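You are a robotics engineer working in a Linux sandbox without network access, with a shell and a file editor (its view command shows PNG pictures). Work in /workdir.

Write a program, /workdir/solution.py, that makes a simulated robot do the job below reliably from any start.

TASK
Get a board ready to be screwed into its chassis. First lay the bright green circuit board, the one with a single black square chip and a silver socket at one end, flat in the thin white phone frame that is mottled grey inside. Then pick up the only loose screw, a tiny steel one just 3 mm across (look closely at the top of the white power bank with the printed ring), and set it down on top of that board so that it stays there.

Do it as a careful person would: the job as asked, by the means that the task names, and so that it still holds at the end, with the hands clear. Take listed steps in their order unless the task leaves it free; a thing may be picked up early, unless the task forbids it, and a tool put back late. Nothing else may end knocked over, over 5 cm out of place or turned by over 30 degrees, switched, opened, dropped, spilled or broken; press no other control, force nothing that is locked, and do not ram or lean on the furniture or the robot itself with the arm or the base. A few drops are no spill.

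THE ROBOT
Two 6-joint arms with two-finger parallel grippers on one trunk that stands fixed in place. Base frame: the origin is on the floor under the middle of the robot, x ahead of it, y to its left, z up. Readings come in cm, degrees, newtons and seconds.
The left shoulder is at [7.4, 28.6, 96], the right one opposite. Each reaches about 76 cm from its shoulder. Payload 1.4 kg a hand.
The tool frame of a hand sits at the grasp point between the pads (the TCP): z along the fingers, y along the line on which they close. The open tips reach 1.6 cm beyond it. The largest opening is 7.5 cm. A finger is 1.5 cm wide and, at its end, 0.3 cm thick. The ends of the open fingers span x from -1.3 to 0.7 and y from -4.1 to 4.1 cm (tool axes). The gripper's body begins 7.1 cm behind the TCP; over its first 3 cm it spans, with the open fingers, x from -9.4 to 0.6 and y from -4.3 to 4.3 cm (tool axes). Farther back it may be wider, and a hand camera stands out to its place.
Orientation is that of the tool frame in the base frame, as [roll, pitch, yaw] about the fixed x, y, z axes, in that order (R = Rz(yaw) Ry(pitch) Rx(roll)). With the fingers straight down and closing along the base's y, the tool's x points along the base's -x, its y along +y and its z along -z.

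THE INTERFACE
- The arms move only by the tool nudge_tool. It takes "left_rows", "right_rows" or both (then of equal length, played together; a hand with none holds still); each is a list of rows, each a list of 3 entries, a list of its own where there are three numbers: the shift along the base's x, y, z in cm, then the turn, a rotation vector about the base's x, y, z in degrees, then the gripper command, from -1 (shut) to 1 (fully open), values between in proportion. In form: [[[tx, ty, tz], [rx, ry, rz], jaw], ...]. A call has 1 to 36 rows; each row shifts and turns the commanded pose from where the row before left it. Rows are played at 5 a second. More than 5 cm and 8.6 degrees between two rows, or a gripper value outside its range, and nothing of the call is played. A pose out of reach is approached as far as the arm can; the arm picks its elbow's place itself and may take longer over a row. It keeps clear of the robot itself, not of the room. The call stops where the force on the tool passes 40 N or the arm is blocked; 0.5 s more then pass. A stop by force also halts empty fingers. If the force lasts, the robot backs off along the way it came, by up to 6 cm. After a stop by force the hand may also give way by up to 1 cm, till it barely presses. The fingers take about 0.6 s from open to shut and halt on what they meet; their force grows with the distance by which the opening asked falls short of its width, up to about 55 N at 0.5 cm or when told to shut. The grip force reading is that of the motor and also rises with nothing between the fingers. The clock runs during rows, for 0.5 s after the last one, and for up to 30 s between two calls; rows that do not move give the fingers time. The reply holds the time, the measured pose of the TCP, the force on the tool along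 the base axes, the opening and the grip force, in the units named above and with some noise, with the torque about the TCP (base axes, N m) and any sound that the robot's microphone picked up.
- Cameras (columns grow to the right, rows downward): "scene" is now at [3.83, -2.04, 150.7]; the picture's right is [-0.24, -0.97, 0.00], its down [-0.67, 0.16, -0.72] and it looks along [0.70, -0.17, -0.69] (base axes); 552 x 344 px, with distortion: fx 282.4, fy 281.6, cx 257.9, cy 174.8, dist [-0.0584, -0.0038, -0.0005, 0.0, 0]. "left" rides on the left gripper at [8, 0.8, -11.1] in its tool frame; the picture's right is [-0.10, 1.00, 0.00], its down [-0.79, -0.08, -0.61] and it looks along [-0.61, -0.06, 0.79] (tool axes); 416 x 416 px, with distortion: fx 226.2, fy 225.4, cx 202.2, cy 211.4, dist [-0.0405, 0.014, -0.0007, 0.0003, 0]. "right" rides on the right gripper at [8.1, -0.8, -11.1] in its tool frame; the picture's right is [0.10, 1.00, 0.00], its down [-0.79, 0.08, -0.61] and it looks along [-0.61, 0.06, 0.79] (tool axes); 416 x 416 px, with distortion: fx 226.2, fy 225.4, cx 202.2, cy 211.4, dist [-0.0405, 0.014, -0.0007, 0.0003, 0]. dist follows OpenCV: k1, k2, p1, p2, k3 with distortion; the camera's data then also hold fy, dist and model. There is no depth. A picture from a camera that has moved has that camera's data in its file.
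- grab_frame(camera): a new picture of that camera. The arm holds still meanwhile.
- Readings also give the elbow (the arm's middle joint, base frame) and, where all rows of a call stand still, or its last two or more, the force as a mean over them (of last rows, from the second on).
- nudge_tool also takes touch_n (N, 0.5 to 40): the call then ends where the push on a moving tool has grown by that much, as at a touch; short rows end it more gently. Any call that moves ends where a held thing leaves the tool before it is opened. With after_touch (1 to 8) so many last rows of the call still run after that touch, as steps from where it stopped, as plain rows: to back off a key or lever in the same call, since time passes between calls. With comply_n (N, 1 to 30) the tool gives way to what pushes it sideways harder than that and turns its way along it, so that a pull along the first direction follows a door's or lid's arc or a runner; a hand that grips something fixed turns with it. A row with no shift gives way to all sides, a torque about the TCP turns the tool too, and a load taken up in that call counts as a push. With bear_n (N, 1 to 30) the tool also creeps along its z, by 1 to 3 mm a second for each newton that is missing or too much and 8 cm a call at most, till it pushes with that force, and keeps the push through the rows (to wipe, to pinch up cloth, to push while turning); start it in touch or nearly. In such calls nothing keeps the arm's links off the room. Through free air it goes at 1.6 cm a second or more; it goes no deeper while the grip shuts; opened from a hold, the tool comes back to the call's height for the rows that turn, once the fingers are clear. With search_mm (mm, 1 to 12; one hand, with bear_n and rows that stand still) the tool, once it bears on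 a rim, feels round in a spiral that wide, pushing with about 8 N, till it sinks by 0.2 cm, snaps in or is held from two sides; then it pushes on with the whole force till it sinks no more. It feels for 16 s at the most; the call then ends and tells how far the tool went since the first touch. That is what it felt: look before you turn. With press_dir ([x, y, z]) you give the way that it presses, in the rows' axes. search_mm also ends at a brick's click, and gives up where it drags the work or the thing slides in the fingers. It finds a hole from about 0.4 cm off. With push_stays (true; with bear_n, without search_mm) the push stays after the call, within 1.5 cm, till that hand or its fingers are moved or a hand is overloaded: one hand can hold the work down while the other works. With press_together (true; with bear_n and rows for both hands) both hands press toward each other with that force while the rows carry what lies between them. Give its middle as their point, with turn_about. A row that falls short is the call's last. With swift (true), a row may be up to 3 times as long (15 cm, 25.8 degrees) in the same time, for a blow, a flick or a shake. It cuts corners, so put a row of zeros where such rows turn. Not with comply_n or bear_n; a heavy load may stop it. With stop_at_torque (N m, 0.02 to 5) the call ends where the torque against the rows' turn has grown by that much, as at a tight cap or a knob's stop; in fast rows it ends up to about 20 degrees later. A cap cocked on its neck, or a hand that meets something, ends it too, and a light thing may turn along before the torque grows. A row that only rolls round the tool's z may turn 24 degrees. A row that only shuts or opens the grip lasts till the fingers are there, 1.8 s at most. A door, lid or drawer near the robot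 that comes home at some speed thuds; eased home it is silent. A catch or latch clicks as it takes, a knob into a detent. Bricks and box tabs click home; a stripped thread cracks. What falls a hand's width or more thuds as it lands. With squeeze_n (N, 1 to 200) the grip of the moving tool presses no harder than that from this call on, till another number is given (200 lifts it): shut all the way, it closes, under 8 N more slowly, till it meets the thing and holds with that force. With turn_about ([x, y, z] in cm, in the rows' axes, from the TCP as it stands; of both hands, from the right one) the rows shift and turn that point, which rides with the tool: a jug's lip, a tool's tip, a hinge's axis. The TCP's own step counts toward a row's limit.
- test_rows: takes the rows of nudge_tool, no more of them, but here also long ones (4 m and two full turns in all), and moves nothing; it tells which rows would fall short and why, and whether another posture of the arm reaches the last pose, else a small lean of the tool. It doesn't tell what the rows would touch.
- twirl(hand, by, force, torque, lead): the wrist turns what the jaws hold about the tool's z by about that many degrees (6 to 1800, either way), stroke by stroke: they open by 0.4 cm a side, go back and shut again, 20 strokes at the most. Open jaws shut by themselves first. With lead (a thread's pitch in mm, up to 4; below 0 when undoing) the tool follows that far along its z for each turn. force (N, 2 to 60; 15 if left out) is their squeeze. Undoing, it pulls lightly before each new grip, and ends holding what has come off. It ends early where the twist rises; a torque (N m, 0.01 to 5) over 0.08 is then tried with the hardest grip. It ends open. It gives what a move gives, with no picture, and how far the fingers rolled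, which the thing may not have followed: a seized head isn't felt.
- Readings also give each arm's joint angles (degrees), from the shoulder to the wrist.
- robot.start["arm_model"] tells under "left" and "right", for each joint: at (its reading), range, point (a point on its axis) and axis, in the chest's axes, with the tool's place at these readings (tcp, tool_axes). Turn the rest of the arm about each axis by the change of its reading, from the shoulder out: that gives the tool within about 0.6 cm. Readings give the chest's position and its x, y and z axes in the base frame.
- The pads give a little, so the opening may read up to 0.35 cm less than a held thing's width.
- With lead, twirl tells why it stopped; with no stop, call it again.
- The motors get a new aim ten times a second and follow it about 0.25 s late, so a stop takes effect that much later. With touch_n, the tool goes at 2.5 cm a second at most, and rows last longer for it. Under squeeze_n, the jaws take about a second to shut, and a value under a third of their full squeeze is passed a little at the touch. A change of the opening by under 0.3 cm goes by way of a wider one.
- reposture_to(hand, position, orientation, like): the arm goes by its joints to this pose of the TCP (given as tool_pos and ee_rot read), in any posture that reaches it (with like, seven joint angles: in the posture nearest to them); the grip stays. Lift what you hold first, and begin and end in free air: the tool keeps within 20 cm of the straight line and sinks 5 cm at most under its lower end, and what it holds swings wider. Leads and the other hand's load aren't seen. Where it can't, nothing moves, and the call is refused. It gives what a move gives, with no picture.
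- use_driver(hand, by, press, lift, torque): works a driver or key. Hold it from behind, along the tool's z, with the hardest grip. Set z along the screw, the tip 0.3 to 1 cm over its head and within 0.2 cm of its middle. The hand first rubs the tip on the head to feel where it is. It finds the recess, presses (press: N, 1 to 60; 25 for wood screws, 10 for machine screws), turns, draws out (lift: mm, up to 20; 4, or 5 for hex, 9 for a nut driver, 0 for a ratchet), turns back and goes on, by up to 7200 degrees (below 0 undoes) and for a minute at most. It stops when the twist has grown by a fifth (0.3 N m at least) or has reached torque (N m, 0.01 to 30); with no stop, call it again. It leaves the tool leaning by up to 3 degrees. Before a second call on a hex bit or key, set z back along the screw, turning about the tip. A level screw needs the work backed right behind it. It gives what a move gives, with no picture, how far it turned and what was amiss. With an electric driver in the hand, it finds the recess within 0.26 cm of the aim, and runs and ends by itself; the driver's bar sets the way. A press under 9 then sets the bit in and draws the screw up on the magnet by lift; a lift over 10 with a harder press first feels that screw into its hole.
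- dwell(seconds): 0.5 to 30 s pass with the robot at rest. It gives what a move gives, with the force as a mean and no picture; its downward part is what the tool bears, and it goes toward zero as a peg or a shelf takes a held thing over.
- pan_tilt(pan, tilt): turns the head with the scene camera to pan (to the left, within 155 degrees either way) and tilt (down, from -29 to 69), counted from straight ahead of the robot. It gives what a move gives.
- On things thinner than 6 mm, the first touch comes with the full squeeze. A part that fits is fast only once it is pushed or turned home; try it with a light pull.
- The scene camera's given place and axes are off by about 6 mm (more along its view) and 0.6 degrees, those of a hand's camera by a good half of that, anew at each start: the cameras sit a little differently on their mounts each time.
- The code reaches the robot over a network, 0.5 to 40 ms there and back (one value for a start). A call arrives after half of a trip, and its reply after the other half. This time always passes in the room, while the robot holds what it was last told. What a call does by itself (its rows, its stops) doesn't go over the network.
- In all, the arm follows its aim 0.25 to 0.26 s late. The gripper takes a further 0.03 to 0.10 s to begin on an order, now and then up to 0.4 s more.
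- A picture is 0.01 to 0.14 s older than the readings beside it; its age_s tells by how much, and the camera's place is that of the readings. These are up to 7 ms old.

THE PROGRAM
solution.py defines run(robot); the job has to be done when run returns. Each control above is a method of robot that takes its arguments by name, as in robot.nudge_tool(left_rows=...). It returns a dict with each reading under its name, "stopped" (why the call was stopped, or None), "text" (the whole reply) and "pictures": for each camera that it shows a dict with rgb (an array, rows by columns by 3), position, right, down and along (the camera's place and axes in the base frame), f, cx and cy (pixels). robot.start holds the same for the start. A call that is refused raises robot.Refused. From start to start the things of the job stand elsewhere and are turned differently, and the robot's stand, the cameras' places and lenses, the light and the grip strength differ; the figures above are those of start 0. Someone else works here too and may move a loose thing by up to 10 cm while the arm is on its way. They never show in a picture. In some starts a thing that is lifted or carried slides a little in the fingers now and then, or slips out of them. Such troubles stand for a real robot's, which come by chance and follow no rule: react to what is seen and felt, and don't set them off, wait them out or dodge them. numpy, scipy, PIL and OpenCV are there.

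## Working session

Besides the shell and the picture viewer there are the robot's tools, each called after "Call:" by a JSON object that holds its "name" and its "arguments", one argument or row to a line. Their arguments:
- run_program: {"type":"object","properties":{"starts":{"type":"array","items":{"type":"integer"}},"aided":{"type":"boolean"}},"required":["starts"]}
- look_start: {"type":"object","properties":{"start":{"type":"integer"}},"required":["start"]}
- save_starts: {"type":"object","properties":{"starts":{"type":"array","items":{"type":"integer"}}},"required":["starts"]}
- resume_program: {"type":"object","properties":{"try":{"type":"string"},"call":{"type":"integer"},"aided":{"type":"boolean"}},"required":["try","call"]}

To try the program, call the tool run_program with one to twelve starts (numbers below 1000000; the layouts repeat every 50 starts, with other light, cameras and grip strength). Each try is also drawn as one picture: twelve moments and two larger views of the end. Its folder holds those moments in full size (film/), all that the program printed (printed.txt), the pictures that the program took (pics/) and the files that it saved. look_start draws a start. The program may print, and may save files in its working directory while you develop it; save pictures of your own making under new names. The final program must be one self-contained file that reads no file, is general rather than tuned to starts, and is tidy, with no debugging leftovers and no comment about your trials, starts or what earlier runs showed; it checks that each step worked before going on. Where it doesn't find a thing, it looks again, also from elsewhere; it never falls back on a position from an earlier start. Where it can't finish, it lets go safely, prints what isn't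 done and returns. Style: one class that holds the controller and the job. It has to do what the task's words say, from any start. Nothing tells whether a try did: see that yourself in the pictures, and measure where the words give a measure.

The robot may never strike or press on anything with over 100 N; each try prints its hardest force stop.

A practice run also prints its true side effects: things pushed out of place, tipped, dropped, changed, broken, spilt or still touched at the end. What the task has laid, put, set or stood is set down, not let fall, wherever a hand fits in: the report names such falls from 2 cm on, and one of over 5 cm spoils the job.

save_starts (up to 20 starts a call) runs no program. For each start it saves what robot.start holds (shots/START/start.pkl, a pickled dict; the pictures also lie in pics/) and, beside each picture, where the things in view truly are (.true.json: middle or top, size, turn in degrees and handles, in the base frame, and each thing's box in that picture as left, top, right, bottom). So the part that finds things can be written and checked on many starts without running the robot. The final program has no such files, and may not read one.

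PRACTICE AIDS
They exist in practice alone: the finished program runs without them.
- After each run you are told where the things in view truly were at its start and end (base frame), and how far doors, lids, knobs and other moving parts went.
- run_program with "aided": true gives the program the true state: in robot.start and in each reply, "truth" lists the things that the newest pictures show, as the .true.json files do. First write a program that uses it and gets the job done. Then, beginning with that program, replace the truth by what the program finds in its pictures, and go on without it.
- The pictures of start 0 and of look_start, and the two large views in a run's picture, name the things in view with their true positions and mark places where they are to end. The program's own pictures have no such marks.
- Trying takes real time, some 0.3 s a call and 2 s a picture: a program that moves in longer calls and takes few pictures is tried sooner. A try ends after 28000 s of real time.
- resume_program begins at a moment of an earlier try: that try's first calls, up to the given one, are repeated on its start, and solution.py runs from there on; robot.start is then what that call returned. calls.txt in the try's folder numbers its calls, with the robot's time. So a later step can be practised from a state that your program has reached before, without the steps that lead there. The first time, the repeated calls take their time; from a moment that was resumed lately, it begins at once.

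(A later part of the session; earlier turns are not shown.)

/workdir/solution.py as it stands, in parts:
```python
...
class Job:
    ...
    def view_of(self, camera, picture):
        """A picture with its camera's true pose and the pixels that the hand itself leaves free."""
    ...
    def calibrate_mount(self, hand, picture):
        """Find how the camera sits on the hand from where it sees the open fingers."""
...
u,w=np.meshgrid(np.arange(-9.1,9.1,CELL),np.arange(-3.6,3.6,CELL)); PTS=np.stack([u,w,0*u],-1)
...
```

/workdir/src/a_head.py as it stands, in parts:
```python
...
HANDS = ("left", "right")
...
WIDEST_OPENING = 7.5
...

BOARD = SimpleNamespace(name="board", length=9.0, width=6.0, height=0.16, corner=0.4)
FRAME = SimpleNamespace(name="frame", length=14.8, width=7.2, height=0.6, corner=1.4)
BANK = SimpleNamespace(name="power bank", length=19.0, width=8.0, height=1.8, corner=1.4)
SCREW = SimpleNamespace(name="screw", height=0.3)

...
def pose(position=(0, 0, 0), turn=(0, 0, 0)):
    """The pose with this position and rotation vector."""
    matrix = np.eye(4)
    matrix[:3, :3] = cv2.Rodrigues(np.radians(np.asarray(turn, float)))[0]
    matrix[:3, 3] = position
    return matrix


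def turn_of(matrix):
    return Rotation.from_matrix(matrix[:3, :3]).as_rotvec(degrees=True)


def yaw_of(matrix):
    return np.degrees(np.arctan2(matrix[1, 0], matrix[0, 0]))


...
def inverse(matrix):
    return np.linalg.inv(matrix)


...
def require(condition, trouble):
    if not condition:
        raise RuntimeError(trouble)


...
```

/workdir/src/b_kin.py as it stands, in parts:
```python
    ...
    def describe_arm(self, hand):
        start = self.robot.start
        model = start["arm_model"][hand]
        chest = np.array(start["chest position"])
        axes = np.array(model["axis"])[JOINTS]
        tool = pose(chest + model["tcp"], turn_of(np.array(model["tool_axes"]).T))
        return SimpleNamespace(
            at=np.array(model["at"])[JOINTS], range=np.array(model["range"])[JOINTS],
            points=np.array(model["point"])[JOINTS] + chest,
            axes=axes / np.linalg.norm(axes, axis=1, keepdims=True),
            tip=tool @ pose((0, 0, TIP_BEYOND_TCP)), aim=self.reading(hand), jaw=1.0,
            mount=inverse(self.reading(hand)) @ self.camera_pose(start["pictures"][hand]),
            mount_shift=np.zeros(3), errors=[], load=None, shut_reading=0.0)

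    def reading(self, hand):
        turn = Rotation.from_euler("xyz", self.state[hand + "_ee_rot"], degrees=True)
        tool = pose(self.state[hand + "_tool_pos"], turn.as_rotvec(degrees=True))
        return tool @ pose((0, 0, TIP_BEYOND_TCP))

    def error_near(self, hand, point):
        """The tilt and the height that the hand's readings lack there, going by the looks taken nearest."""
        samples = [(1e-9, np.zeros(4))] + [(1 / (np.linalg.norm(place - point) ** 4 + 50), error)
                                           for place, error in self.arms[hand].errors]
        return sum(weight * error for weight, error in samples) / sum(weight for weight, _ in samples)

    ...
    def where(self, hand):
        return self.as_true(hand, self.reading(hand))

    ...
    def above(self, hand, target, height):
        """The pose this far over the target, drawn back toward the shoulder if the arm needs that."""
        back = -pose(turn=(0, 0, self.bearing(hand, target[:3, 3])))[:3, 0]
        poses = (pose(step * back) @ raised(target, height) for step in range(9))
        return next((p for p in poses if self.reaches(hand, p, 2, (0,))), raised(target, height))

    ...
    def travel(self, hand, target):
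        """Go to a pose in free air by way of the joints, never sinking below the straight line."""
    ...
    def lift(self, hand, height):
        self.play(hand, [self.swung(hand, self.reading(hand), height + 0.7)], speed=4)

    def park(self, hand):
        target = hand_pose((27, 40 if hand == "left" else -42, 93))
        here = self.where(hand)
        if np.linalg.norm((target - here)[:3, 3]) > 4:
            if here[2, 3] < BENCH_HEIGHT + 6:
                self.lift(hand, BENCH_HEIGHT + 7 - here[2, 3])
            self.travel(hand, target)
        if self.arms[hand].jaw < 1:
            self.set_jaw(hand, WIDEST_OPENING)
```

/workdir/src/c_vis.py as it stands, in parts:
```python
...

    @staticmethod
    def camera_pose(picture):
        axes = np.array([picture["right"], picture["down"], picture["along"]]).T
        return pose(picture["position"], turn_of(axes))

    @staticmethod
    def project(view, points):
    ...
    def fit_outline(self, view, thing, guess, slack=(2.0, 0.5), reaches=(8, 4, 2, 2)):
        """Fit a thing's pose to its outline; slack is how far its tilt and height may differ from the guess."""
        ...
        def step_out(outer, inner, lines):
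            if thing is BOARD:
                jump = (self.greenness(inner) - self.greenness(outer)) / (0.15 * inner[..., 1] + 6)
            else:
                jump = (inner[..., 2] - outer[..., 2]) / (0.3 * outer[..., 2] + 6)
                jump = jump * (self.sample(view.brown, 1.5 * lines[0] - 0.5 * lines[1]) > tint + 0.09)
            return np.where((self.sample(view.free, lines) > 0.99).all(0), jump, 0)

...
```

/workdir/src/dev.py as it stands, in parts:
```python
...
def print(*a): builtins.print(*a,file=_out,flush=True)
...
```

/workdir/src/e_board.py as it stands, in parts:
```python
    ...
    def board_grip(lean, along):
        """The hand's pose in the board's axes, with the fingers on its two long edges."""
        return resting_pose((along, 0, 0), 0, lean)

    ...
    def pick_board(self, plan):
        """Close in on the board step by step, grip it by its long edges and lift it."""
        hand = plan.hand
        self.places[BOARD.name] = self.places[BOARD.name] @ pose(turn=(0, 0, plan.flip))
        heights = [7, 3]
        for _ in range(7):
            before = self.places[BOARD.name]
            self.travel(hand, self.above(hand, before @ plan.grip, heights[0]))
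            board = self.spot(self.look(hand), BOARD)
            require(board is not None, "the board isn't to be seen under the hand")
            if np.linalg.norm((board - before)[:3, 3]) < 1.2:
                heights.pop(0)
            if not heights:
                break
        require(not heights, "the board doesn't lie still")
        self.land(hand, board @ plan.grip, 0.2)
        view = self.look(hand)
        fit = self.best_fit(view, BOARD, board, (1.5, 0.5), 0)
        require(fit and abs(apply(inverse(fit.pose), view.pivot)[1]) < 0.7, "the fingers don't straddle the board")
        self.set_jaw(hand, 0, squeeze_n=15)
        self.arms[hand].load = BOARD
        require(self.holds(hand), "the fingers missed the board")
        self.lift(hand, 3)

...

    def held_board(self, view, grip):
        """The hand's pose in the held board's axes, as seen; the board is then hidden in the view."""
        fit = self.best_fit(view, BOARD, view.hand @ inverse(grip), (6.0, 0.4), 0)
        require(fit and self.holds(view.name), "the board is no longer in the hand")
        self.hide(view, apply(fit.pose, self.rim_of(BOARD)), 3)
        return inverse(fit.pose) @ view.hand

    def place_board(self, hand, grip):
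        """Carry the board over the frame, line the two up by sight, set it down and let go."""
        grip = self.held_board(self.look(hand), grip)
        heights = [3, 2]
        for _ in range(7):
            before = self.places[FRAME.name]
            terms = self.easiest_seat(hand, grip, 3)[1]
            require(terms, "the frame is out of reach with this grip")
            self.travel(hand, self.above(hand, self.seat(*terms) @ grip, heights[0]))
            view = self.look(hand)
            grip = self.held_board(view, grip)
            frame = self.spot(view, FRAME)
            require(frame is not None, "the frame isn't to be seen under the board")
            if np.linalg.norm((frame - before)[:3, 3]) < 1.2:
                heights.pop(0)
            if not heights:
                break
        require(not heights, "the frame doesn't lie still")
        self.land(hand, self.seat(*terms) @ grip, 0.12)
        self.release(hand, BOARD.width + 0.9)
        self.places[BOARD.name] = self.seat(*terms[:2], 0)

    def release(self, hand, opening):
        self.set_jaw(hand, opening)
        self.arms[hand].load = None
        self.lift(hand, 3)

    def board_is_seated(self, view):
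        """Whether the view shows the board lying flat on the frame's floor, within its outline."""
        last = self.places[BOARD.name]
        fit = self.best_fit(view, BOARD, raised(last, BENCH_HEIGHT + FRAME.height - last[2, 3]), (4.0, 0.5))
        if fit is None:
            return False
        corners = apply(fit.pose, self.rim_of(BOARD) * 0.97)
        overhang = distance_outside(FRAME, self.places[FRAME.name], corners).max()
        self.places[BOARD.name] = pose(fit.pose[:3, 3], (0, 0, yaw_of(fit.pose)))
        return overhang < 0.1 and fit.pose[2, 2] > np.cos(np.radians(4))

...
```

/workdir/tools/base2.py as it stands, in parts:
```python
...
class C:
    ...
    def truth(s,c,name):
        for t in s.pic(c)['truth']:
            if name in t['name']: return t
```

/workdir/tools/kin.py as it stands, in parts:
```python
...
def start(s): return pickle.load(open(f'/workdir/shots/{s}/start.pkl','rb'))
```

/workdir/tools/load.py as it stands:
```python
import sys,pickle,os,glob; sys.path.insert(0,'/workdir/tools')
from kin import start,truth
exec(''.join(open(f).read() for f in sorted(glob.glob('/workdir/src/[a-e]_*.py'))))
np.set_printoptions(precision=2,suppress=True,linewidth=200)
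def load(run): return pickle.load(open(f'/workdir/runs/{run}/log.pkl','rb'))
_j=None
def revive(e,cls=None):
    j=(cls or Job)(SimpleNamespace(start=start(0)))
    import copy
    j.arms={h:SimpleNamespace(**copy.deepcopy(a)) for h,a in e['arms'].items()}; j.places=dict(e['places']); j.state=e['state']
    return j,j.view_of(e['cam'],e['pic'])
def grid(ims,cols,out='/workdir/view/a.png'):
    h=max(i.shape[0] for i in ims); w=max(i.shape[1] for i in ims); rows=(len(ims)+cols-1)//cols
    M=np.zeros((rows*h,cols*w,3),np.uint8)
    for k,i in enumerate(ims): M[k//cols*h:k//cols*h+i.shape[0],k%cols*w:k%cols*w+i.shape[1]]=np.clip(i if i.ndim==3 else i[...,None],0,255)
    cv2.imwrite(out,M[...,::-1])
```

View /workdir/start0/pics/000_scene.png

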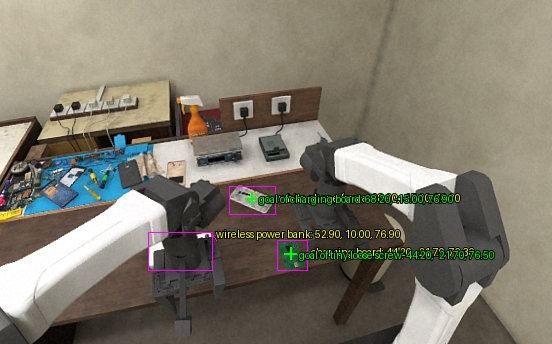

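```bash
cd /workdir; cat tools/kin.py | head -40; python3 - <<'E'
import json,glob
for f in glob.glob('shots/0/pics/*scene*.true.json'):
    for t in json.load(open(f)) if isinstance(json.load(open(f)),list) else json.load(open(f))['things']: print(t)
E
ls runs/014_start2; tail -30 runs/014_start2/printed.txt; nproc
```

```text
import numpy as np, pickle, json, os
from scipy.spatial.transform import Rotation as Rot
def rv(v): return Rot.from_rotvec(v,degrees=True).as_matrix()
DOWN=np.diag([-1.,1,-1])
Rz=lambda a: rv([0,0,a]); Ry=lambda a: rv([0,a,0]); Rx=lambda a: rv([a,0,0])
def rod(a,t):
    K=np.array([[0,-a[2],a[1]],[a[2],0,-a[0]],[-a[1],a[0],0]]); return np.eye(3)+np.sin(t)*K+(1-np.cos(t))*K@K
class Arm:
    def __init__(s,start,h):
        m=start['arm_model'][h]; k=[0,1,3,4,5,6]
        s.at=np.array(m['at'])[k]; s.rng=np.array(m['range'])[k]
        s.pt=np.array(m['point'])[k]+start['chest position']; s.ax=np.array(m['axis'])[k]; s.ax/=np.linalg.norm(s.ax,axis=1)[:,None]
        s.tcp=np.array(m['tcp'])+start['chest position']; s.R=Rot.from_matrix(np.array(m['tool_axes']).T).as_matrix()
    def fk(s,q):
        R=np.eye(3); t=np.zeros(3); A=[];P=[]
        for i in range(6):
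            A.append(R@s.ax[i]); P.append(R@s.pt[i]+t)
            r=rod(s.ax[i],np.radians(q[i]-s.at[i])); t=t+R@(s.pt[i]-r@s.pt[i]); R=R@r
        p=R@s.tcp+t; A=np.array(A);P=np.array(P)
        return p,R@s.R,np.vstack([np.cross(A,p-P).T,A.T])
    def ik(s,p,R,q0=None,lo=None,hi=None):
        q=s.at.copy() if q0 is None else q0.copy()
        lo=s.rng[:,0]+3; hi=s.rng[:,1]-3; lo[2]=24
        W=np.array([1,1,1,20,20,20.])
        for it in range(40):
            pp,RR,J=s.fk(q); e=np.r_[p-pp,Rot.from_matrix(R@RR.T).as_rotvec()]*W
            if np.linalg.norm(e)<0.03: return q
            J=J*W[:,None]; d=np.degrees(np.linalg.solve(J.T@J+1*np.eye(6),J.T@e)); d*=min(1,25/np.abs(d).max())
            q=np.clip(q+d,lo,hi)
        return None
def truth(s):
    T={}
    for c in ['scene','left','right']:
        for t in json.load(open(f'/workdir/shots/{s}/pics/000_{c}.true.json'))['things']: T.setdefault(t['name'],t)
    return T
def start(s): return pickle.load(open(f'/workdir/shots/{s}/start.pkl','rb'))
{'name': 'charging board', 'centre': [44.2, -21.7, 76.3], 'size': [9.0, 6.0, 0.6], 'yaw': -178.0, 'tilt': 0, 'foot_top_z': [76.0, 76.6], 'box': [277, 240, 307, 270]}
{'name': 'white phone frame', 'centre': [68.2, -15.0, 76.3], 'size': [14.8, 7.2, 0.6], 'yaw': 47.0, 'tilt': 0, 'foot_top_z': [76.0, 76.6], 'box': [229, 186, 275, 214]}
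{'name': 'wireless power bank', 'centre': [52.9, 10.0, 76.9], 'size': [8.0, 19.0, 1.8], 'yaw': 0.0, 'tilt': 0, 'foot_top_z': [76.0, 77.8], 'box': [148, 232, 212, 270]}
{'name': 'power bank button', 'centre': [55.4, 1.9, 77.9], 'handles': [[55.4, 1.9, 78.0]], 'moves': 'slides', 'axis': [0.0, 0.0, -1.0], 'now': -0.0, 'shut_open': [0.0, 0.2]}
calls.txt
film
film.png
log.pkl
out.txt
pics
printed.txt
solution.py
2
```

```bash
cd /workdir; cat > build.sh <<'E'
#!/bin/bash
cd /workdir; cat src/[a-g]_*.py "$@" > solution.py; python3 -m py_compile solution.py
E
sed -i 's/\[a-e\]_/[a-g]_/' tools/load.py
cat > src/g_job.py <<'E'

    # ------------------------------------------------------------------ the job

    def get_ready(self):
        """Learn how each camera sits and what each gripper reads when it is shut on nothing."""
        for hand in HANDS:
            self.calibrate_mount(hand, self.robot.start["pictures"][hand])
            self.set_jaw(hand, 0, squeeze_n=SCREW.squeeze)
            self.arms[hand].shut_reading = self.state[hand + "_opening"]
            self.set_jaw(hand, WIDEST_OPENING)

    def let_go(self):
        """Put whatever a hand still holds back where it was taken from."""
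        for hand, arm in self.arms.items():
            if self.holds(hand):
                if self.where(hand)[2, 3] < arm.taken_at[2, 3] + 2:
                    self.lift(hand, 2)
                self.travel(hand, self.above(hand, arm.taken_at, 3))
                self.land(hand, arm.taken_at, 0.3)
                self.release(hand)
            arm.load = None

    def attempt(self, step, tries):
        """Carry out a step, starting it afresh whenever one of its checks fails."""
        for _ in range(tries):
            try:
                self.let_go()
                step()
                return True
            except (RuntimeError, self.robot.Refused) as trouble:
                print(f"{step.__name__}: {trouble}")
        return False

    def withdraw(self):
        for hand in HANDS:
            self.park(hand)
E
python3 - <<'E'
import re
p='/workdir/src/a_head.py'; s=open(p).read()
s=s.replace('height=0.16, corner=0.4)','height=0.16, corner=0.4, squeeze=15)').replace('SCREW = SimpleNamespace(name="screw", height=0.3)','SCREW = SimpleNamespace(name="screw", width=0.3, height=0.3, squeeze=8)')
open(p,'w').write(s)
p='/workdir/src/b_kin.py'; s=open(p).read()
s=s.replace('load=None, shut_reading','load=None, taken_at=None, shut_reading')
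s=s.replace('''    def park(self, hand):''','''    def grasp(self, hand, thing):
        """Shut the fingers on the thing between them and lift it."""
        arm = self.arms[hand]
        self.set_jaw(hand, 0, squeeze_n=thing.squeeze)
        arm.load, arm.taken_at = thing, self.where(hand)
        if not self.holds(hand):
            self.release(hand)
            require(False, f"the fingers missed the {thing.name}")
        self.lift(hand, 3)

    def holds(self, hand):
        arm = self.arms[hand]
        opening = self.state[hand + "_opening"] - arm.shut_reading
        return arm.load is not None and 0.9 * arm.load.width - 0.2 < opening < arm.load.width + 0.4

    def release(self, hand):
        arm = self.arms[hand]
        self.set_jaw(hand, arm.load.width + 0.9)
        arm.load = None
        self.lift(hand, 3)

    def park(self, hand):''')
open(p,'w').write(s)
p='/workdir/src/e_board.py'; s=open(p).read()
a=s.index('        self.set_jaw(hand, 0, squeeze_n=15)'); b=s.index('    def held_board')
s=s[:a]+'        self.grasp(hand, BOARD)\n\n'+s[b:]
a=s.index('    def release(self'); b=s.index('    def board_is_seated')
s=s[:a]+s[b:]
s=s.replace('self.release(hand, BOARD.width + 0.9)','self.release(hand)')
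open(p,'w').write(s)
E
cat > src/dev.py <<'E'


import pickle,builtins,copy,traceback,time
_out=open('out.txt','w')
def print(*a): builtins.print(*a,file=_out,flush=True)
np.set_printoptions(precision=2,suppress=True,linewidth=200)
class Dev(Job):
    log=[]; truth={}
    def say(s,h,tag=''):
        L=s.state; a=s.arms[h]; r=s.reading(h); w=s.where(h)
        print('   ',tag,h[0],'true',w[:3,3],'lag',(r-a.aim)[:3,3],np.round(turn_of(r@inverse(a.aim)),1),'F',L.get(h+'_mean force',L[h+'_ft_force']),'op',L[h+'_opening'],L[h+'_finger_force'],L['stopped'] or '',L['clock'])
    def look(s,c):
        r=s.robot.grab_frame(camera=c); s.truth={t['name']:t for t in r.get('truth',[])}
        arms={h:copy.deepcopy(vars(a)) for h,a in s.arms.items()}
        s.log.append(dict(cam=c,pic=r['pictures'][c],state={k:v for k,v in s.state.items() if k not in('pictures','text')},truth=s.truth,arms=arms,places=dict(s.places)))
        print('  look#%d'%(len(s.log)-1),c,'t=%.0f'%r.get('clock',0),' '.join('%s%s/%s/%s'%(n.split()[-1],t['centre'],t.get('yaw'),t.get('tilt')) for n,t in s.truth.items() if n in('charging board','tiny loose screw')))
        return s.view_of(c,r['pictures'][c])
    def spot(s,view,thing,*a,**k):
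        f=super().spot(view,thing,*a,**k); p=s.places[thing.name]
        print('    spot',thing.name,p[:3,3],'%.1f'%yaw_of(p),'err',s.error_near(view.name,view.pivot),'' if f is not None else 'NONE')
        return f
    def survey(s,*a):
        super().survey(*a); print('survey',{k:(v[:3,3],round(yaw_of(v))) for k,v in s.places.items()})
    def plan_board(s,*a):
        p=super().plan_board(*a); print('plan',p.hand,p.flip,p.grip[:3,3],'lean %.0f'%np.degrees(np.arccos(-p.grip[2,2]))); return p
    def easiest_seat(s,h,g,m,*a):
        r=super().easiest_seat(h,g,m,*a)
        if not a: print('    seat',r,'grip',g[:3,3],turn_of(g@pose(turn=(0,180,0))))
        return r
    def land(s,h,T,*a,**k):
        super().land(h,T,*a,**k); w=s.where(h); s.say(h,'landed miss %s %s'%((w-T)[:3,3],np.round(turn_of(w@inverse(T)),1)))
    def set_jaw(s,h,o,**k):
        super().set_jaw(h,o,**k); s.say(h,'jaw %.1f'%o)
    def dump(s): pickle.dump(s.log,open('log.pkl','wb'))
def guarded(robot,body,cls=None):
    j=(cls or Dev)(robot)
    try: body(j)
    except Exception: print(traceback.format_exc())
    finally: j.dump()
E
cat > /tmp/t1.py <<'E'
def body(j):
    j.get_ready()
    print(j.attempt(j.lay_board,2))
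    j.withdraw()
def run(robot): guarded(robot,body)
E
./build.sh src/dev.py /tmp/t1.py
```

```text
(no output)
```

Call:
{"name": "run_program", "arguments": {
  "starts": [0,1,7],
  "aided": true
}}

```text
start 0: the program ran to its end; ended at 86 s after 38 calls; force stops 0; side effects: none; picture: runs/015_start0/film.png
truly, at the start (base frame, cm): charging board middle [44.2, -21.7, 76.3], turned -178.0 degrees; white phone frame middle [68.2, -15.0, 76.3], turned 47.0 degrees; wireless power bank middle [52.9, 10.0, 76.9], turned 0.0 degrees; power bank button middle [55.4, 1.9, 77.9], slid to -0.0 (shut 0.0, open 0.2)
truly, at the end (base frame, cm): charging board middle [44.2, -21.7, 76.3], turned -178.0 degrees; white phone frame middle [68.2, -15.0, 76.3], turned 47.0 degrees; wireless power bank middle [52.9, 10.0, 76.9], turned 0.0 degrees
truly, parts that move: power bank button slides from 0 (shut) to 2 (open) mm: -0 at the start, -0 to -0 on the way, -0 at the end; hot plate dial turns from -50 (shut) to 50 (open) degrees: -50 at the start, -50 to -50 on the way, -50 at the end; charger lid turns from 0 (shut) to 105 (open) degrees: -0 at the start, -0 to -0 on the way, -0 at the end; charger power button slides from 0 (shut) to 2 (open) mm: -0 at the start, -0 to -0 on the way, -0 at the end; hot plate power button slides from 0 (shut) to 2 (open) mm: -0 at the start, -0 to -0 on the way, -0 at the end

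start 1: the program ran to its end; ended at 96 s after 53 calls; force stops 0; side effects: repair board was dropped, not set down; picture: runs/015_start1/film.png
truly, at the start (base frame, cm): charging board middle [37.3, -7.1, 76.3], turned -167.0 degrees; white phone frame middle [53.7, -0.2, 76.3], turned -36.0 degrees; power bank button middle [45.4, 11.9, 77.9], slid to -0.0 (shut 0.0, open 0.2); wireless power bank middle [42.9, 20.0, 76.9], turned 0.0 degrees; red opened phone middle [63.5, 12.0, 76.4], turned -90.0 degrees; gold back cover middle [78.0, 20.5, 76.3], turned -4.0 degrees
truly, at the end (base frame, cm): charging board middle [41.6, 35.6, 76.3], turned -153.0 degrees; white phone frame middle [53.7, -0.2, 76.3], turned -36.0 degrees; wireless power bank middle [42.9, 20.0, 76.9], turned 0.0 degrees; red opened phone middle [63.5, 12.0, 76.4], turned -90.0 degrees; gold back cover middle [78.0, 20.5, 76.3], turned -4.0 degrees; dark grey phone middle [82.0, 38.4, 76.9], turned 13.0 degrees; green precision screwdriver middle [82.5, 47.1, 77.0], turned -6.0 degrees
truly, parts that move: power bank button slides from 0 (shut) to 2 (open) mm: -0 at the start, -0 to -0 on the way, -0 at the end; hot plate dial turns from -50 (shut) to 50 (open) degrees: -50 at the start, -50 to -50 on the way, -50 at the end; charger power button slides from 0 (shut) to 2 (open) mm: -0 at the start, -0 to -0 on the way, -0 at the end; charger lid turns from 0 (shut) to 105 (open) degrees: -0 at the start, -0 to -0 on the way, -0 at the end; hot plate power button slides from 0 (shut) to 2 (open) mm: -0 at the start, -0 to -0 on the way, -0 at the end

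start 7: the program ran to its end; ended at 83 s after 44 calls; force stops 0; side effects: none; picture: runs/015_start7/film.png
truly, at the start (base frame, cm): charging board middle [58.9, -24.5, 76.3], turned 177.0 degrees; white phone frame middle [67.5, -8.5, 76.3], turned 86.0 degrees; wireless power bank middle [52.9, 15.0, 76.9], turned 0.0 degrees; power bank button middle [55.4, 6.9, 77.9], slid to -0.0 (shut 0.0, open 0.2)
truly, at the end (base frame, cm): charging board middle [58.1, -32.1, 76.3], turned 171.0 degrees; white phone frame middle [67.5, -8.5, 76.3], turned 86.0 degrees; wireless power bank middle [52.9, 15.0, 76.9], turned 0.0 degrees
truly, parts that move: power bank button slides from 0 (shut) to 2 (open) mm: -0 at the start, -0 to -0 on the way, -0 at the end; hot plate dial turns from -50 (shut) to 50 (open) degrees: -50 at the start, -50 to -50 on the way, -50 at the end; hot plate power button slides from 0 (shut) to 2 (open) mm: -0 at the start, -0 to -0 on the way, -0 at the end; charger lid turns from 0 (shut) to 105 (open) degrees: -0 at the start, -0 to -0 on the way, -0 at the end; charger power button slides from 0 (shut) to 2 (open) mm: -0 at the start, -0 to -0 on the way, -0 at the end
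```

```bash
cd /workdir; for s in 0 1 7; do echo == $s; cat runs/015_start$s/out.txt; done
```

```text
== 0
    jaw 0.0 l true [26.99  3.9  95.67] lag [0.01 0.02 0.  ] [ 0.  -0.   0.1] F [0.77, -0.7, 0.41] op 0.0 0.0  5.6
    jaw 7.5 l true [27.    3.89 95.67] lag [0.02 0.01 0.  ] [ 0.  -0.   0.1] F [0.16, -0.19, 0.18] op 7.5 0.1  7.3
    jaw 0.0 r true [ 34.   -25.75  92.28] lag [0.01 0.   0.01] [ 0.1 -0.1 -0.1] F [0.09, -0.16, -0.08] op 0.0 41.8  12.9
    jaw 7.5 r true [ 34.   -25.78  92.28] lag [ 0.01 -0.03  0.01] [ 0.1 -0.1 -0.1] F [-0.04, -0.07, -0.05] op 7.44 0.0  14.5
  look#0 scene t=0 board[44.2, -21.7, 76.3]/-178.0/0
survey {'power bank': (array([53.35,  9.95, 76.  ]), 91), 'frame': (array([ 68.75, -15.25,  76.  ]), 47), 'board': (array([ 44.7, -21.8,  76. ]), 2)}
plan right 0 [-2.5   0.    0.35] lean 36
  look#1 right t=0 board[44.2, -21.7, 76.3]/-178.0/0
    spot frame [ 68.61 -14.24  76.  ] 47.2 err [ 0.03  2.15  0.   -0.7 ] 
plan right 0 [-2.5   0.    0.35] lean 36
  look#2 right t=0 board[44.2, -21.7, 76.3]/-178.0/0
    spot board [ 44.34 -21.26  76.  ] 2.2 err [-0.43  1.58  0.   -0.73] 
  look#3 right t=0 board[44.2, -21.7, 76.3]/-178.0/0
    spot board [ 44.33 -21.16  76.  ] 2.3 err [-0.55  1.55  0.   -0.62] 
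    landed miss [-0.19  0.24 -0.14] [0.1 0.3 0.2] r true [ 41.65 -21.02  76.22] lag [0.23 0.11 0.48] [ 0.3 -0.7  0.1] F [-1.7, -1.8, 5.4] op 7.41 0.0  46.4
  look#4 right t=0 board[44.2, -21.7, 76.3]/-178.0/0
lay_board: the fingers don't straddle the board
  look#5 scene t=0 board[44.2, -21.7, 76.3]/-178.0/0
survey {'power bank': (array([53.35,  9.95, 76.  ]), 91), 'frame': (array([ 68.75, -14.9 ,  76.  ]), 47), 'board': (array([ 44.7, -21.8,  76. ]), 2)}
plan right 0 [-2.5   0.    0.35] lean 36
  look#6 right t=0 board[44.2, -21.7, 76.3]/-178.0/0
    spot frame [ 68.59 -14.25  76.  ] 47.2 err [ 0.    2.22  0.   -0.71] 
plan right 0 [-2.5   0.    0.35] lean 36
  look#7 right t=0 board[44.2, -21.7, 76.3]/-178.0/0
    spot board [ 44.4  -21.19  76.  ] 2.3 err [-0.44  1.55  0.   -0.69] 
  look#8 right t=0 board[44.2, -21.7, 76.3]/-178.0/0
    spot board [ 44.36 -21.16  76.  ] 2.3 err [-0.58  1.57  0.   -0.62] 
    landed miss [-0.18  0.12 -0.16] [0.1 0.4 0.1] r true [ 41.69 -21.14  76.2 ] lag [0.22 0.1  0.42] [ 0.2 -0.6  0.1] F [-2.7, -2.0, 5.2] op 7.41 0.1  79.1
  look#9 right t=0 board[44.2, -21.7, 76.3]/-178.0/0
lay_board: the fingers don't straddle the board
False
== 1
    jaw 0.0 l true [37.06 14.22 92.37] lag [0.01 0.02 0.  ] [-0. -0. -0.] F [-0.04, -0.06, 0.15] op 0.0 0.1  5.6
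    jaw 7.5 l true [37.05 14.21 92.37] lag [0.   0.01 0.  ] [-0.  -0.   0.1] F [0.06, 0.11, -0.11] op 7.5 0.1  7.2
    jaw 0.0 r true [ 30.42 -13.68  96.03] lag [ 0.01 -0.01  0.  ] [ 0.  0. -0.] F [0.21, 0.0, 0.04] op 0.0 0.1  12.9
    jaw 7.5 r true [ 30.42 -13.68  96.03] lag [ 0.01 -0.01  0.  ] [ 0.  0. -0.] F [0.38, -0.12, -0.04] op 7.5 0.0  14.5
  look#0 scene t=0 board[37.3, -7.1, 76.3]/-167.0/0
survey {'power bank': (array([43.2 , 20.45, 76.  ]), 90), 'frame': (array([54.05,  0.15, 76.  ]), 144), 'board': (array([37.35, -6.75, 76.  ]), 12)}
plan left 0 [0.   0.   0.24] lean 24
  look#1 left t=0 board[37.3, -7.1, 76.3]/-167.0/0
    spot frame [53.91 -1.48 76.  ] 144.5 err [ 2.38  2.81  0.   -1.21] 
  look#2 left t=0 board[37.3, -7.1, 76.3]/-167.0/0
    spot frame [54.91 -2.28 76.  ] 144.4 err [ 3.59  4.78  0.   -2.52] 
plan left 0 [0.   0.   0.24] lean 24
  look#3 left t=0 board[37.3, -7.1, 76.3]/-167.0/0
    spot board [36.85 -8.76 76.  ] 12.5 err [ 4.35  2.79  0.   -1.04] 
  look#4 left t=0 board[37.3, -7.1, 76.3]/-167.0/0
    spot board [36.75 -8.82 76.  ] 12.4 err [ 4.37  2.51  0.   -1.02] 
  look#5 left t=0 board[37.3, -7.1, 76.3]/-167.0/0
    spot board [36.77 -8.86 76.  ] 12.5 err [ 4.22  2.54  0.   -1.02] 
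    landed miss [-0.06  0.09 -0.12] [ 0.4  0.4 -0.1] l true [36.71 -8.77 76.13] lag [ 0.17 -0.19  0.6 ] [-0.5 -0.4  0. ] F [-2.0, 3.4, 1.1] op 7.5 0.1  46.1
  look#6 left t=0 board[37.3, -7.1, 76.3]/-167.0/0
lay_board: the fingers don't straddle the board
  look#7 scene t=0 board[37.3, -7.1, 76.3]/-167.0/0
survey {'power bank': (array([43.2 , 20.45, 76.  ]), 90), 'frame': (array([54.05,  0.15, 76.  ]), 144), 'board': (array([37.35, -6.75, 76.  ]), 12)}
plan left 0 [0.   0.   0.19] lean 18
  look#8 left t=0 board[37.3, -7.1, 76.3]/-167.0/0
    spot frame [54.11 -1.39 76.  ] 144.5 err [ 2.74  2.37  0.   -1.26] 
  look#9 left t=0 board[37.3, -7.1, 76.3]/-167.0/0
    spot frame [53.88 -1.55 76.  ] 144.4 err [ 2.47  2.98  0.   -1.37] 
plan left 0 [0.   0.   0.19] lean 18
  look#10 left t=0 board[37.3, -7.1, 76.3]/-167.0/0
    spot board [36.91 -8.78 76.  ] 12.4 err [ 4.07  3.02  0.   -0.9 ] 
  look#11 left t=0 board[37.3, -7.1, 76.3]/-167.0/0
    spot board [36.84 -8.77 76.  ] 12.4 err [ 4.23  2.63  0.   -0.93] 
  look#12 left t=0 board[37.3, -7.1, 76.3]/-167.0/0
    spot board [36.83 -8.83 76.  ] 12.5 err [ 4.2   2.62  0.   -0.91] 
    landed miss [-0.06  0.03 -0.12] [0.1 0.2 0.2] l true [36.78 -8.8  76.07] lag [ 0.12 -0.13  0.56] [-0.5 -0.4  0. ] F [-5.2, 8.1, 1.1] op 7.5 0.1  79.5
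  look#13 left t=0 board[37.3, -7.1, 76.3]/-167.0/0
    jaw 0.0 l true [36.82 -8.72 76.07] lag [ 0.16 -0.04  0.57] [-0.3 -0.2 -0. ] F [-1.1, 1.59, 1.94] op 5.92 11.5  81.7
  look#14 left t=0 board[37.9, -7.7, 78.6]/-168.0/3
    seat (0, [180, 0, 0]) grip [ 0.01 -0.01  0.16] [  0.36 -17.73   0.33]
  look#15 left t=0 board[52.2, 0.5, 79.2]/145.0/3
lay_board: the board is no longer in the hand
False
Traceback (most recent call last):
  File "solution.py", line 769, in guarded
    try: body(j)
         ~~~~^^^
  File "solution.py", line 775, in body
    j.withdraw()
    ~~~~~~~~~~^^
  File "solution.py", line 732, in withdraw
    self.park(hand)
    ~~~~~~~~~^^^^^^
  File "solution.py", line 311, in park
    self.travel(hand, target)
    ~~~~~~~~~~~^^^^^^^^^^^^^^
  File "solution.py", line 241, in travel
    self.play(hand, path + [goal], speed=9 if arm.load else 18)
    ~~~~~~~~~^^^^^^^^^^^^^^^^^^^^^^^^^^^^^^^^^^^^^^^^^^^^^^^^^^
  File "solution.py", line 219, in play
    require(not self.state["stopped"], f"the {hand} hand stopped: {self.state['stopped']}")
    ~~~~~~~^^^^^^^^^^^^^^^^^^^^^^^^^^^^^^^^^^^^^^^^^^^^^^^^^^^^^^^^^^^^^^^^^^^^^^^^^^^^^^^^
  File "solution.py", line 96, in require
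    raise RuntimeError(trouble)
RuntimeError: the left hand stopped: stopped in row 30 (left hand): the held thing left the tool; the commanded pose is now the measured one

== 7
    jaw 0.0 l true [31.42 10.9  96.82] lag [0.   0.01 0.  ] [ 0. -0. -0.] F [0.11, -0.09, 0.1] op 0.0 0.0  5.6
    jaw 7.5 l true [31.42 10.9  96.82] lag [0.   0.01 0.  ] [ 0. -0. -0.] F [0.01, -0.16, -0.02] op 7.44 0.1  7.2
    jaw 0.0 r true [ 23.25 -49.4   95.34] lag [ 0.01  0.   -0.01] [ 0.  0. -0.] F [0.11, 0.08, 0.18] op 0.0 0.0  12.8
    jaw 7.5 r true [ 23.26 -49.39  95.34] lag [ 0.02  0.01 -0.01] [ 0.  0. -0.] F [-0.11, -0.04, -0.12] op 7.44 0.0  14.3
  look#0 scene t=0 board[58.9, -24.5, 76.3]/177.0/0
survey {'power bank': (array([53.35, 15.9 , 76.  ]), 90), 'frame': (array([67.7, -7.9, 76. ]), 86), 'board': (array([ 59.05, -23.9 ,  76.  ]), 176)}
plan right 180 [0.  0.  0.3] lean 30
  look#1 right t=0 board[58.9, -24.5, 76.3]/177.0/0
    spot frame [67.68 -8.73 76.  ] 84.4 err [-1.01 -2.5   0.    0.11] 
plan right 180 [0.   0.   0.35] lean 36
  look#2 right t=0 board[58.2, -30.8, 76.3]/172.0/0
    spot board [ 58.46 -29.33  76.  ] -10.1 err [-1.02 -2.22  0.    0.43] 
  look#3 right t=0 board[58.1, -32.1, 76.3]/171.0/0
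    spot board [ 58.25 -32.18  76.  ] -11.3 err [-1.18 -2.14  0.    0.46] 
  look#4 right t=0 board[58.1, -32.1, 76.3]/171.0/0
    spot board [ 58.36 -32.13  76.  ] -11.3 err [-1.37 -2.06  0.    0.43] 
  look#5 right t=0 board[58.1, -32.1, 76.3]/171.0/0
    spot board [ 58.33 -32.14  76.  ] -11.2 err [-1.49 -2.14  0.    0.51] 
    landed miss [-0.11  0.16 -0.02] [0.2 0.4 0.4] r true [ 58.22 -31.98  76.33] lag [0.24 0.06 0.6 ] [-0.  -0.6  0.1] F [-2.4, -0.6, 2.1] op 7.44 0.1  45.9
  look#6 right t=0 board[58.1, -32.1, 76.3]/171.0/0
lay_board: the fingers don't straddle the board
  look#7 scene t=0 board[58.1, -32.1, 76.3]/171.0/0
survey {'power bank': (array([53.35, 15.9 , 76.  ]), 90), 'frame': (array([67.7, -7.9, 76. ]), 86), 'board': (array([ 58. , -31.6,  76. ]), 171)}
plan right 180 [0.  0.  0.3] lean 30
  look#8 right t=0 board[58.1, -32.1, 76.3]/171.0/0
    spot frame [67.65 -8.69 76.  ] 84.5 err [-1.12 -2.5   0.    0.2 ] 
plan right 180 [0.   0.   0.35] lean 36
  look#9 right t=0 board[58.1, -32.1, 76.3]/171.0/0
    spot board [ 58.3  -32.18  76.  ] -11.4 err [-1.44 -2.15  0.    0.43] 
  look#10 right t=0 board[58.1, -32.1, 76.3]/171.0/0
    spot board [ 58.31 -32.19  76.  ] -11.4 err [-1.33 -2.16  0.    0.52] 
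    landed miss [0.03 0.04 0.01] [0.1 0.2 0.2] r true [ 58.34 -32.15  76.36] lag [0.23 0.03 0.61] [-0.  -0.6  0.1] F [-0.7, -0.3, 1.5] op 7.44 0.1  77.1
  look#11 right t=0 board[58.1, -32.1, 76.3]/171.0/0
lay_board: the fingers don't straddle the board
False
```

```bash
cd /workdir; python3 - <<'E'
exec(open('tools/load.py').read())
ims=[]
for run,ii in (('015_start0',[3,4]),('015_start1',[1,2,6,13,14,15]),('015_start7',[6])):
    L=load(run)
    for i in ii: ims.append(L[i]['pic']['rgb'])
grid(ims,3)
E
```

```text
(no output)
```

View /workdir/view/a.png

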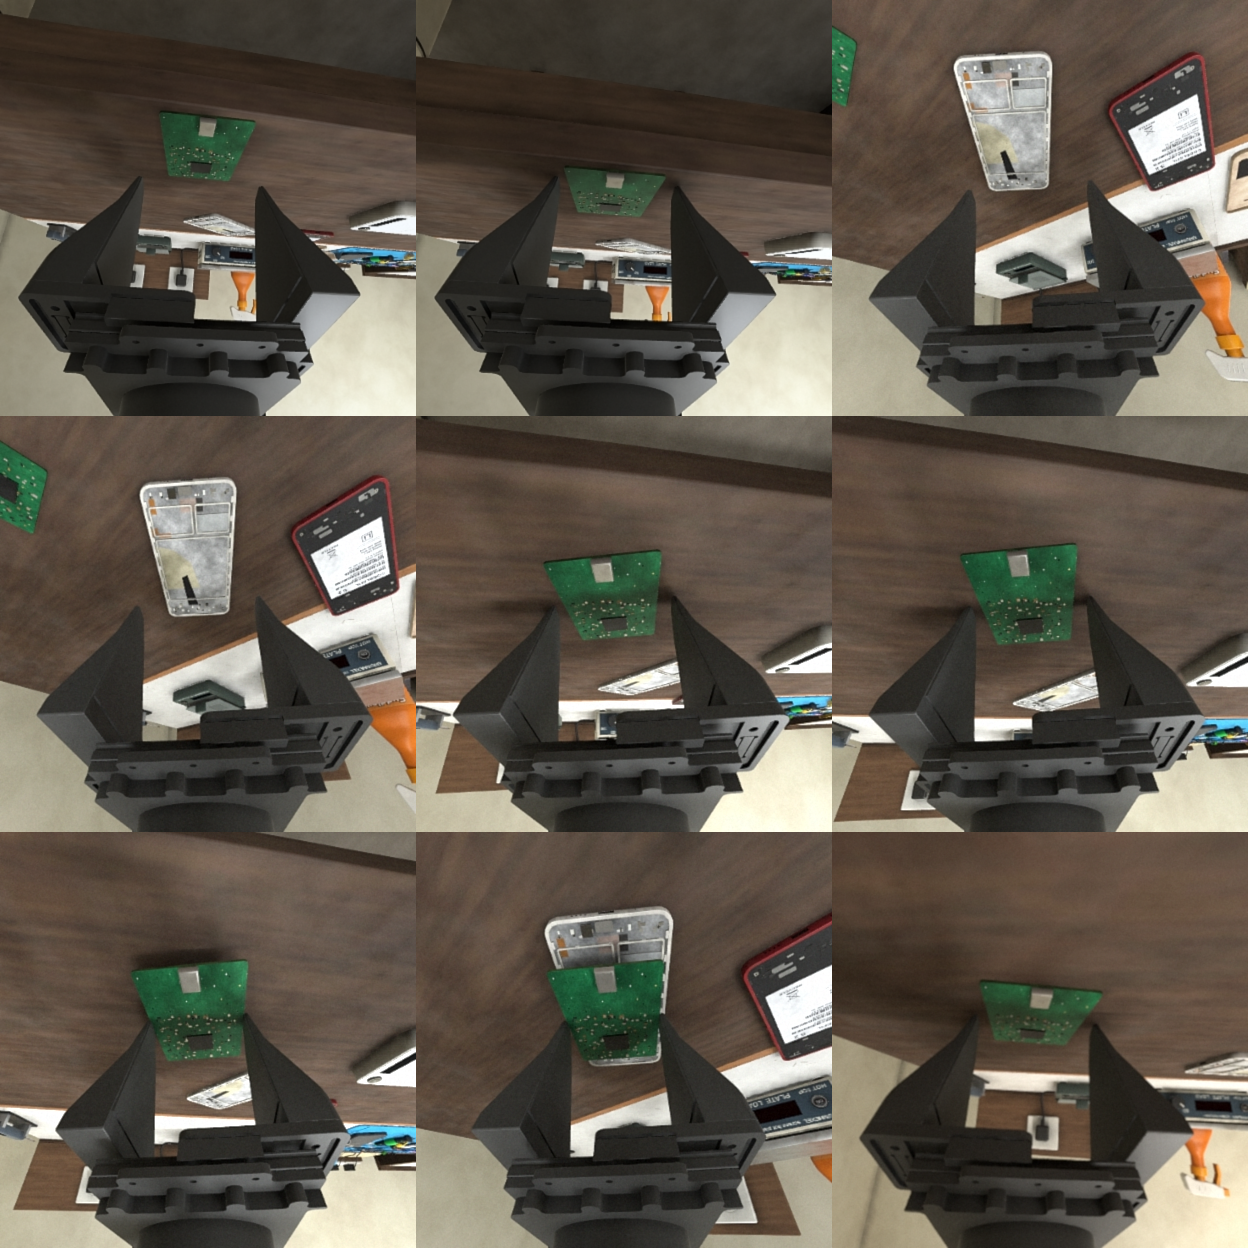

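```bash
cd /workdir; cat > /tmp/f.py <<'E'
exec(open('/workdir/tools/load.py').read())
ims=[]
def show(j,v,f,thing,tag):
    im=cv2.resize(v.rgb,None,fx=3,fy=3,interpolation=cv2.INTER_CUBIC)
    c=np.array([208,190.])
    if f:
        print(tag,'su %.2f seen %.2f st %.1f'%(f.support,f.seen,f.strain),f.sides,f.pose[:3,3],turn_of(f.pose))
        for e in f.edges: cv2.circle(im,tuple(np.round(e*3+1).astype(int)),1,(255,0,255),-1)
        c=j.project(v,f.pose[:3,3])
    x,y=(c*3-[270,180]).astype(int); ims.append(im[y:y+360,x:x+540])
for run,ii in (('015_start0',[4]),('015_start1',[6,13,14,15]),('015_start7',[6])):
    L=load(run)
    for i in ii:
        j,v=revive(L[i]); g=j.places['board']; slack=(1.5,0.5)
        if i>13: g=v.hand@inverse(j.board_grip(18,0)); slack=(6,.4)
        f=j.fit_outline(v,BOARD,g,slack,(5,3,2,2)); show(j,v,f,BOARD,(run,i))
grid(ims,2)
E
python3 /tmp/f.py
```

```text
('015_start1', 6) su 0.65 seen 0.65 st 0.1 [10 19 22 11] [36.84 -8.86 75.94] [ 0.06 -0.05 12.56]
('015_start1', 13) su 0.81 seen 0.81 st 0.1 [17 20 24 17] [36.8  -8.89 75.95] [ 0.19 -0.09 12.51]
('015_start1', 14) su 0.86 seen 0.64 st 0.1 [ 9 20 14 18] [37.5  -9.39 78.51] [-2.27 -1.54 12.3 ]
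('015_start1', 15) su 0.62 seen 0.46 st 0.1 [ 9 16 11  8] [54.24 -1.89 80.61] [  0.25  -0.98 -35.29]
('015_start7', 6) su 0.23 seen 0.23 st 0.0 [ 5 14  3  0] [ 58.36 -32.11  75.99] [ -0.02  -0.03 -11.25]
```

View /workdir/view/a.png

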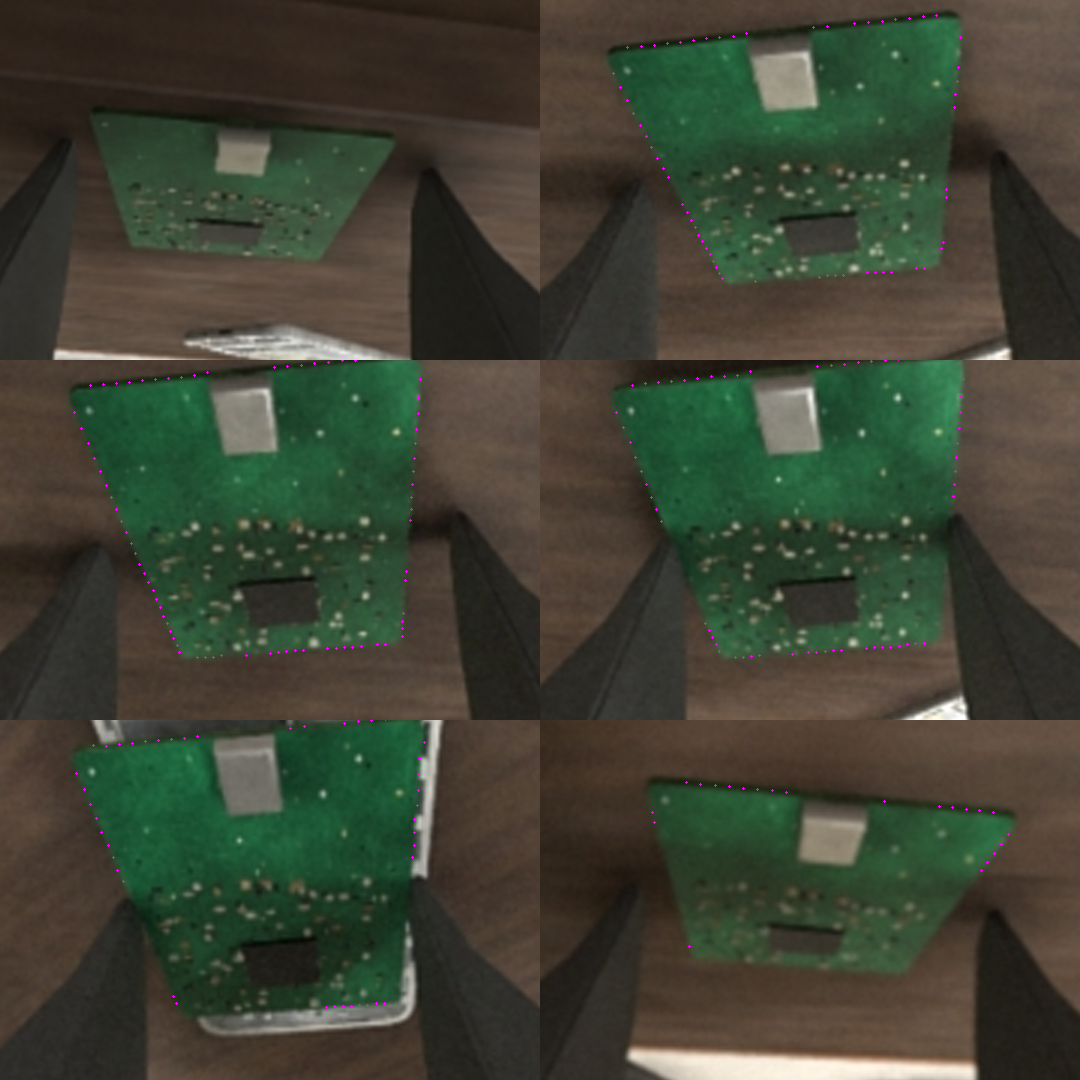

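```bash
cd /workdir; python3 - <<'E'
p='/workdir/src/c_vis.py'; s=open(p).read()
s=s.replace('''    @staticmethod
    def greenness(rgb):
        return rgb[..., 1] - (rgb[..., 0] + rgb[..., 2]) / 2

''','')
s=s.replace("jump = (self.greenness(inner) - self.greenness(outer)) / (0.15 * inner[..., 1] + 6)","jump = (inner - outer) @ [-1, 1, 0] / (0.07 * inner[..., 1] + 3)")
open(p,'w').write(s)
E
python3 /tmp/f.py
```

```text
('015_start0', 4) su 0.99 seen 0.98 st 0.1 [24 23 23 24] [ 44.29 -21.16  75.94] [ 0.15 -0.17  2.36]
('015_start1', 6) su 0.98 seen 0.98 st 0.1 [24 22 24 24] [36.83 -8.85 75.95] [ 0.12 -0.09 12.64]
('015_start1', 13) su 1.00 seen 1.00 st 0.2 [24 24 24 24] [36.8  -8.89 75.95] [ 0.22 -0.16 12.53]
('015_start1', 14) su 0.94 seen 0.70 st 0.1 [ 9 20 14 24] [37.52 -9.39 78.5 ] [-2.3  -1.56 12.27]
('015_start1', 15) su 0.93 seen 0.69 st 0.1 [ 9 20 14 23] [54.26 -1.91 80.6 ] [  0.01  -0.89 -35.44]
('015_start7', 6) su 0.97 seen 0.97 st 0.0 [24 21 24 24] [ 58.32 -32.1   76.01] [  0.03  -0.06 -11.16]
```

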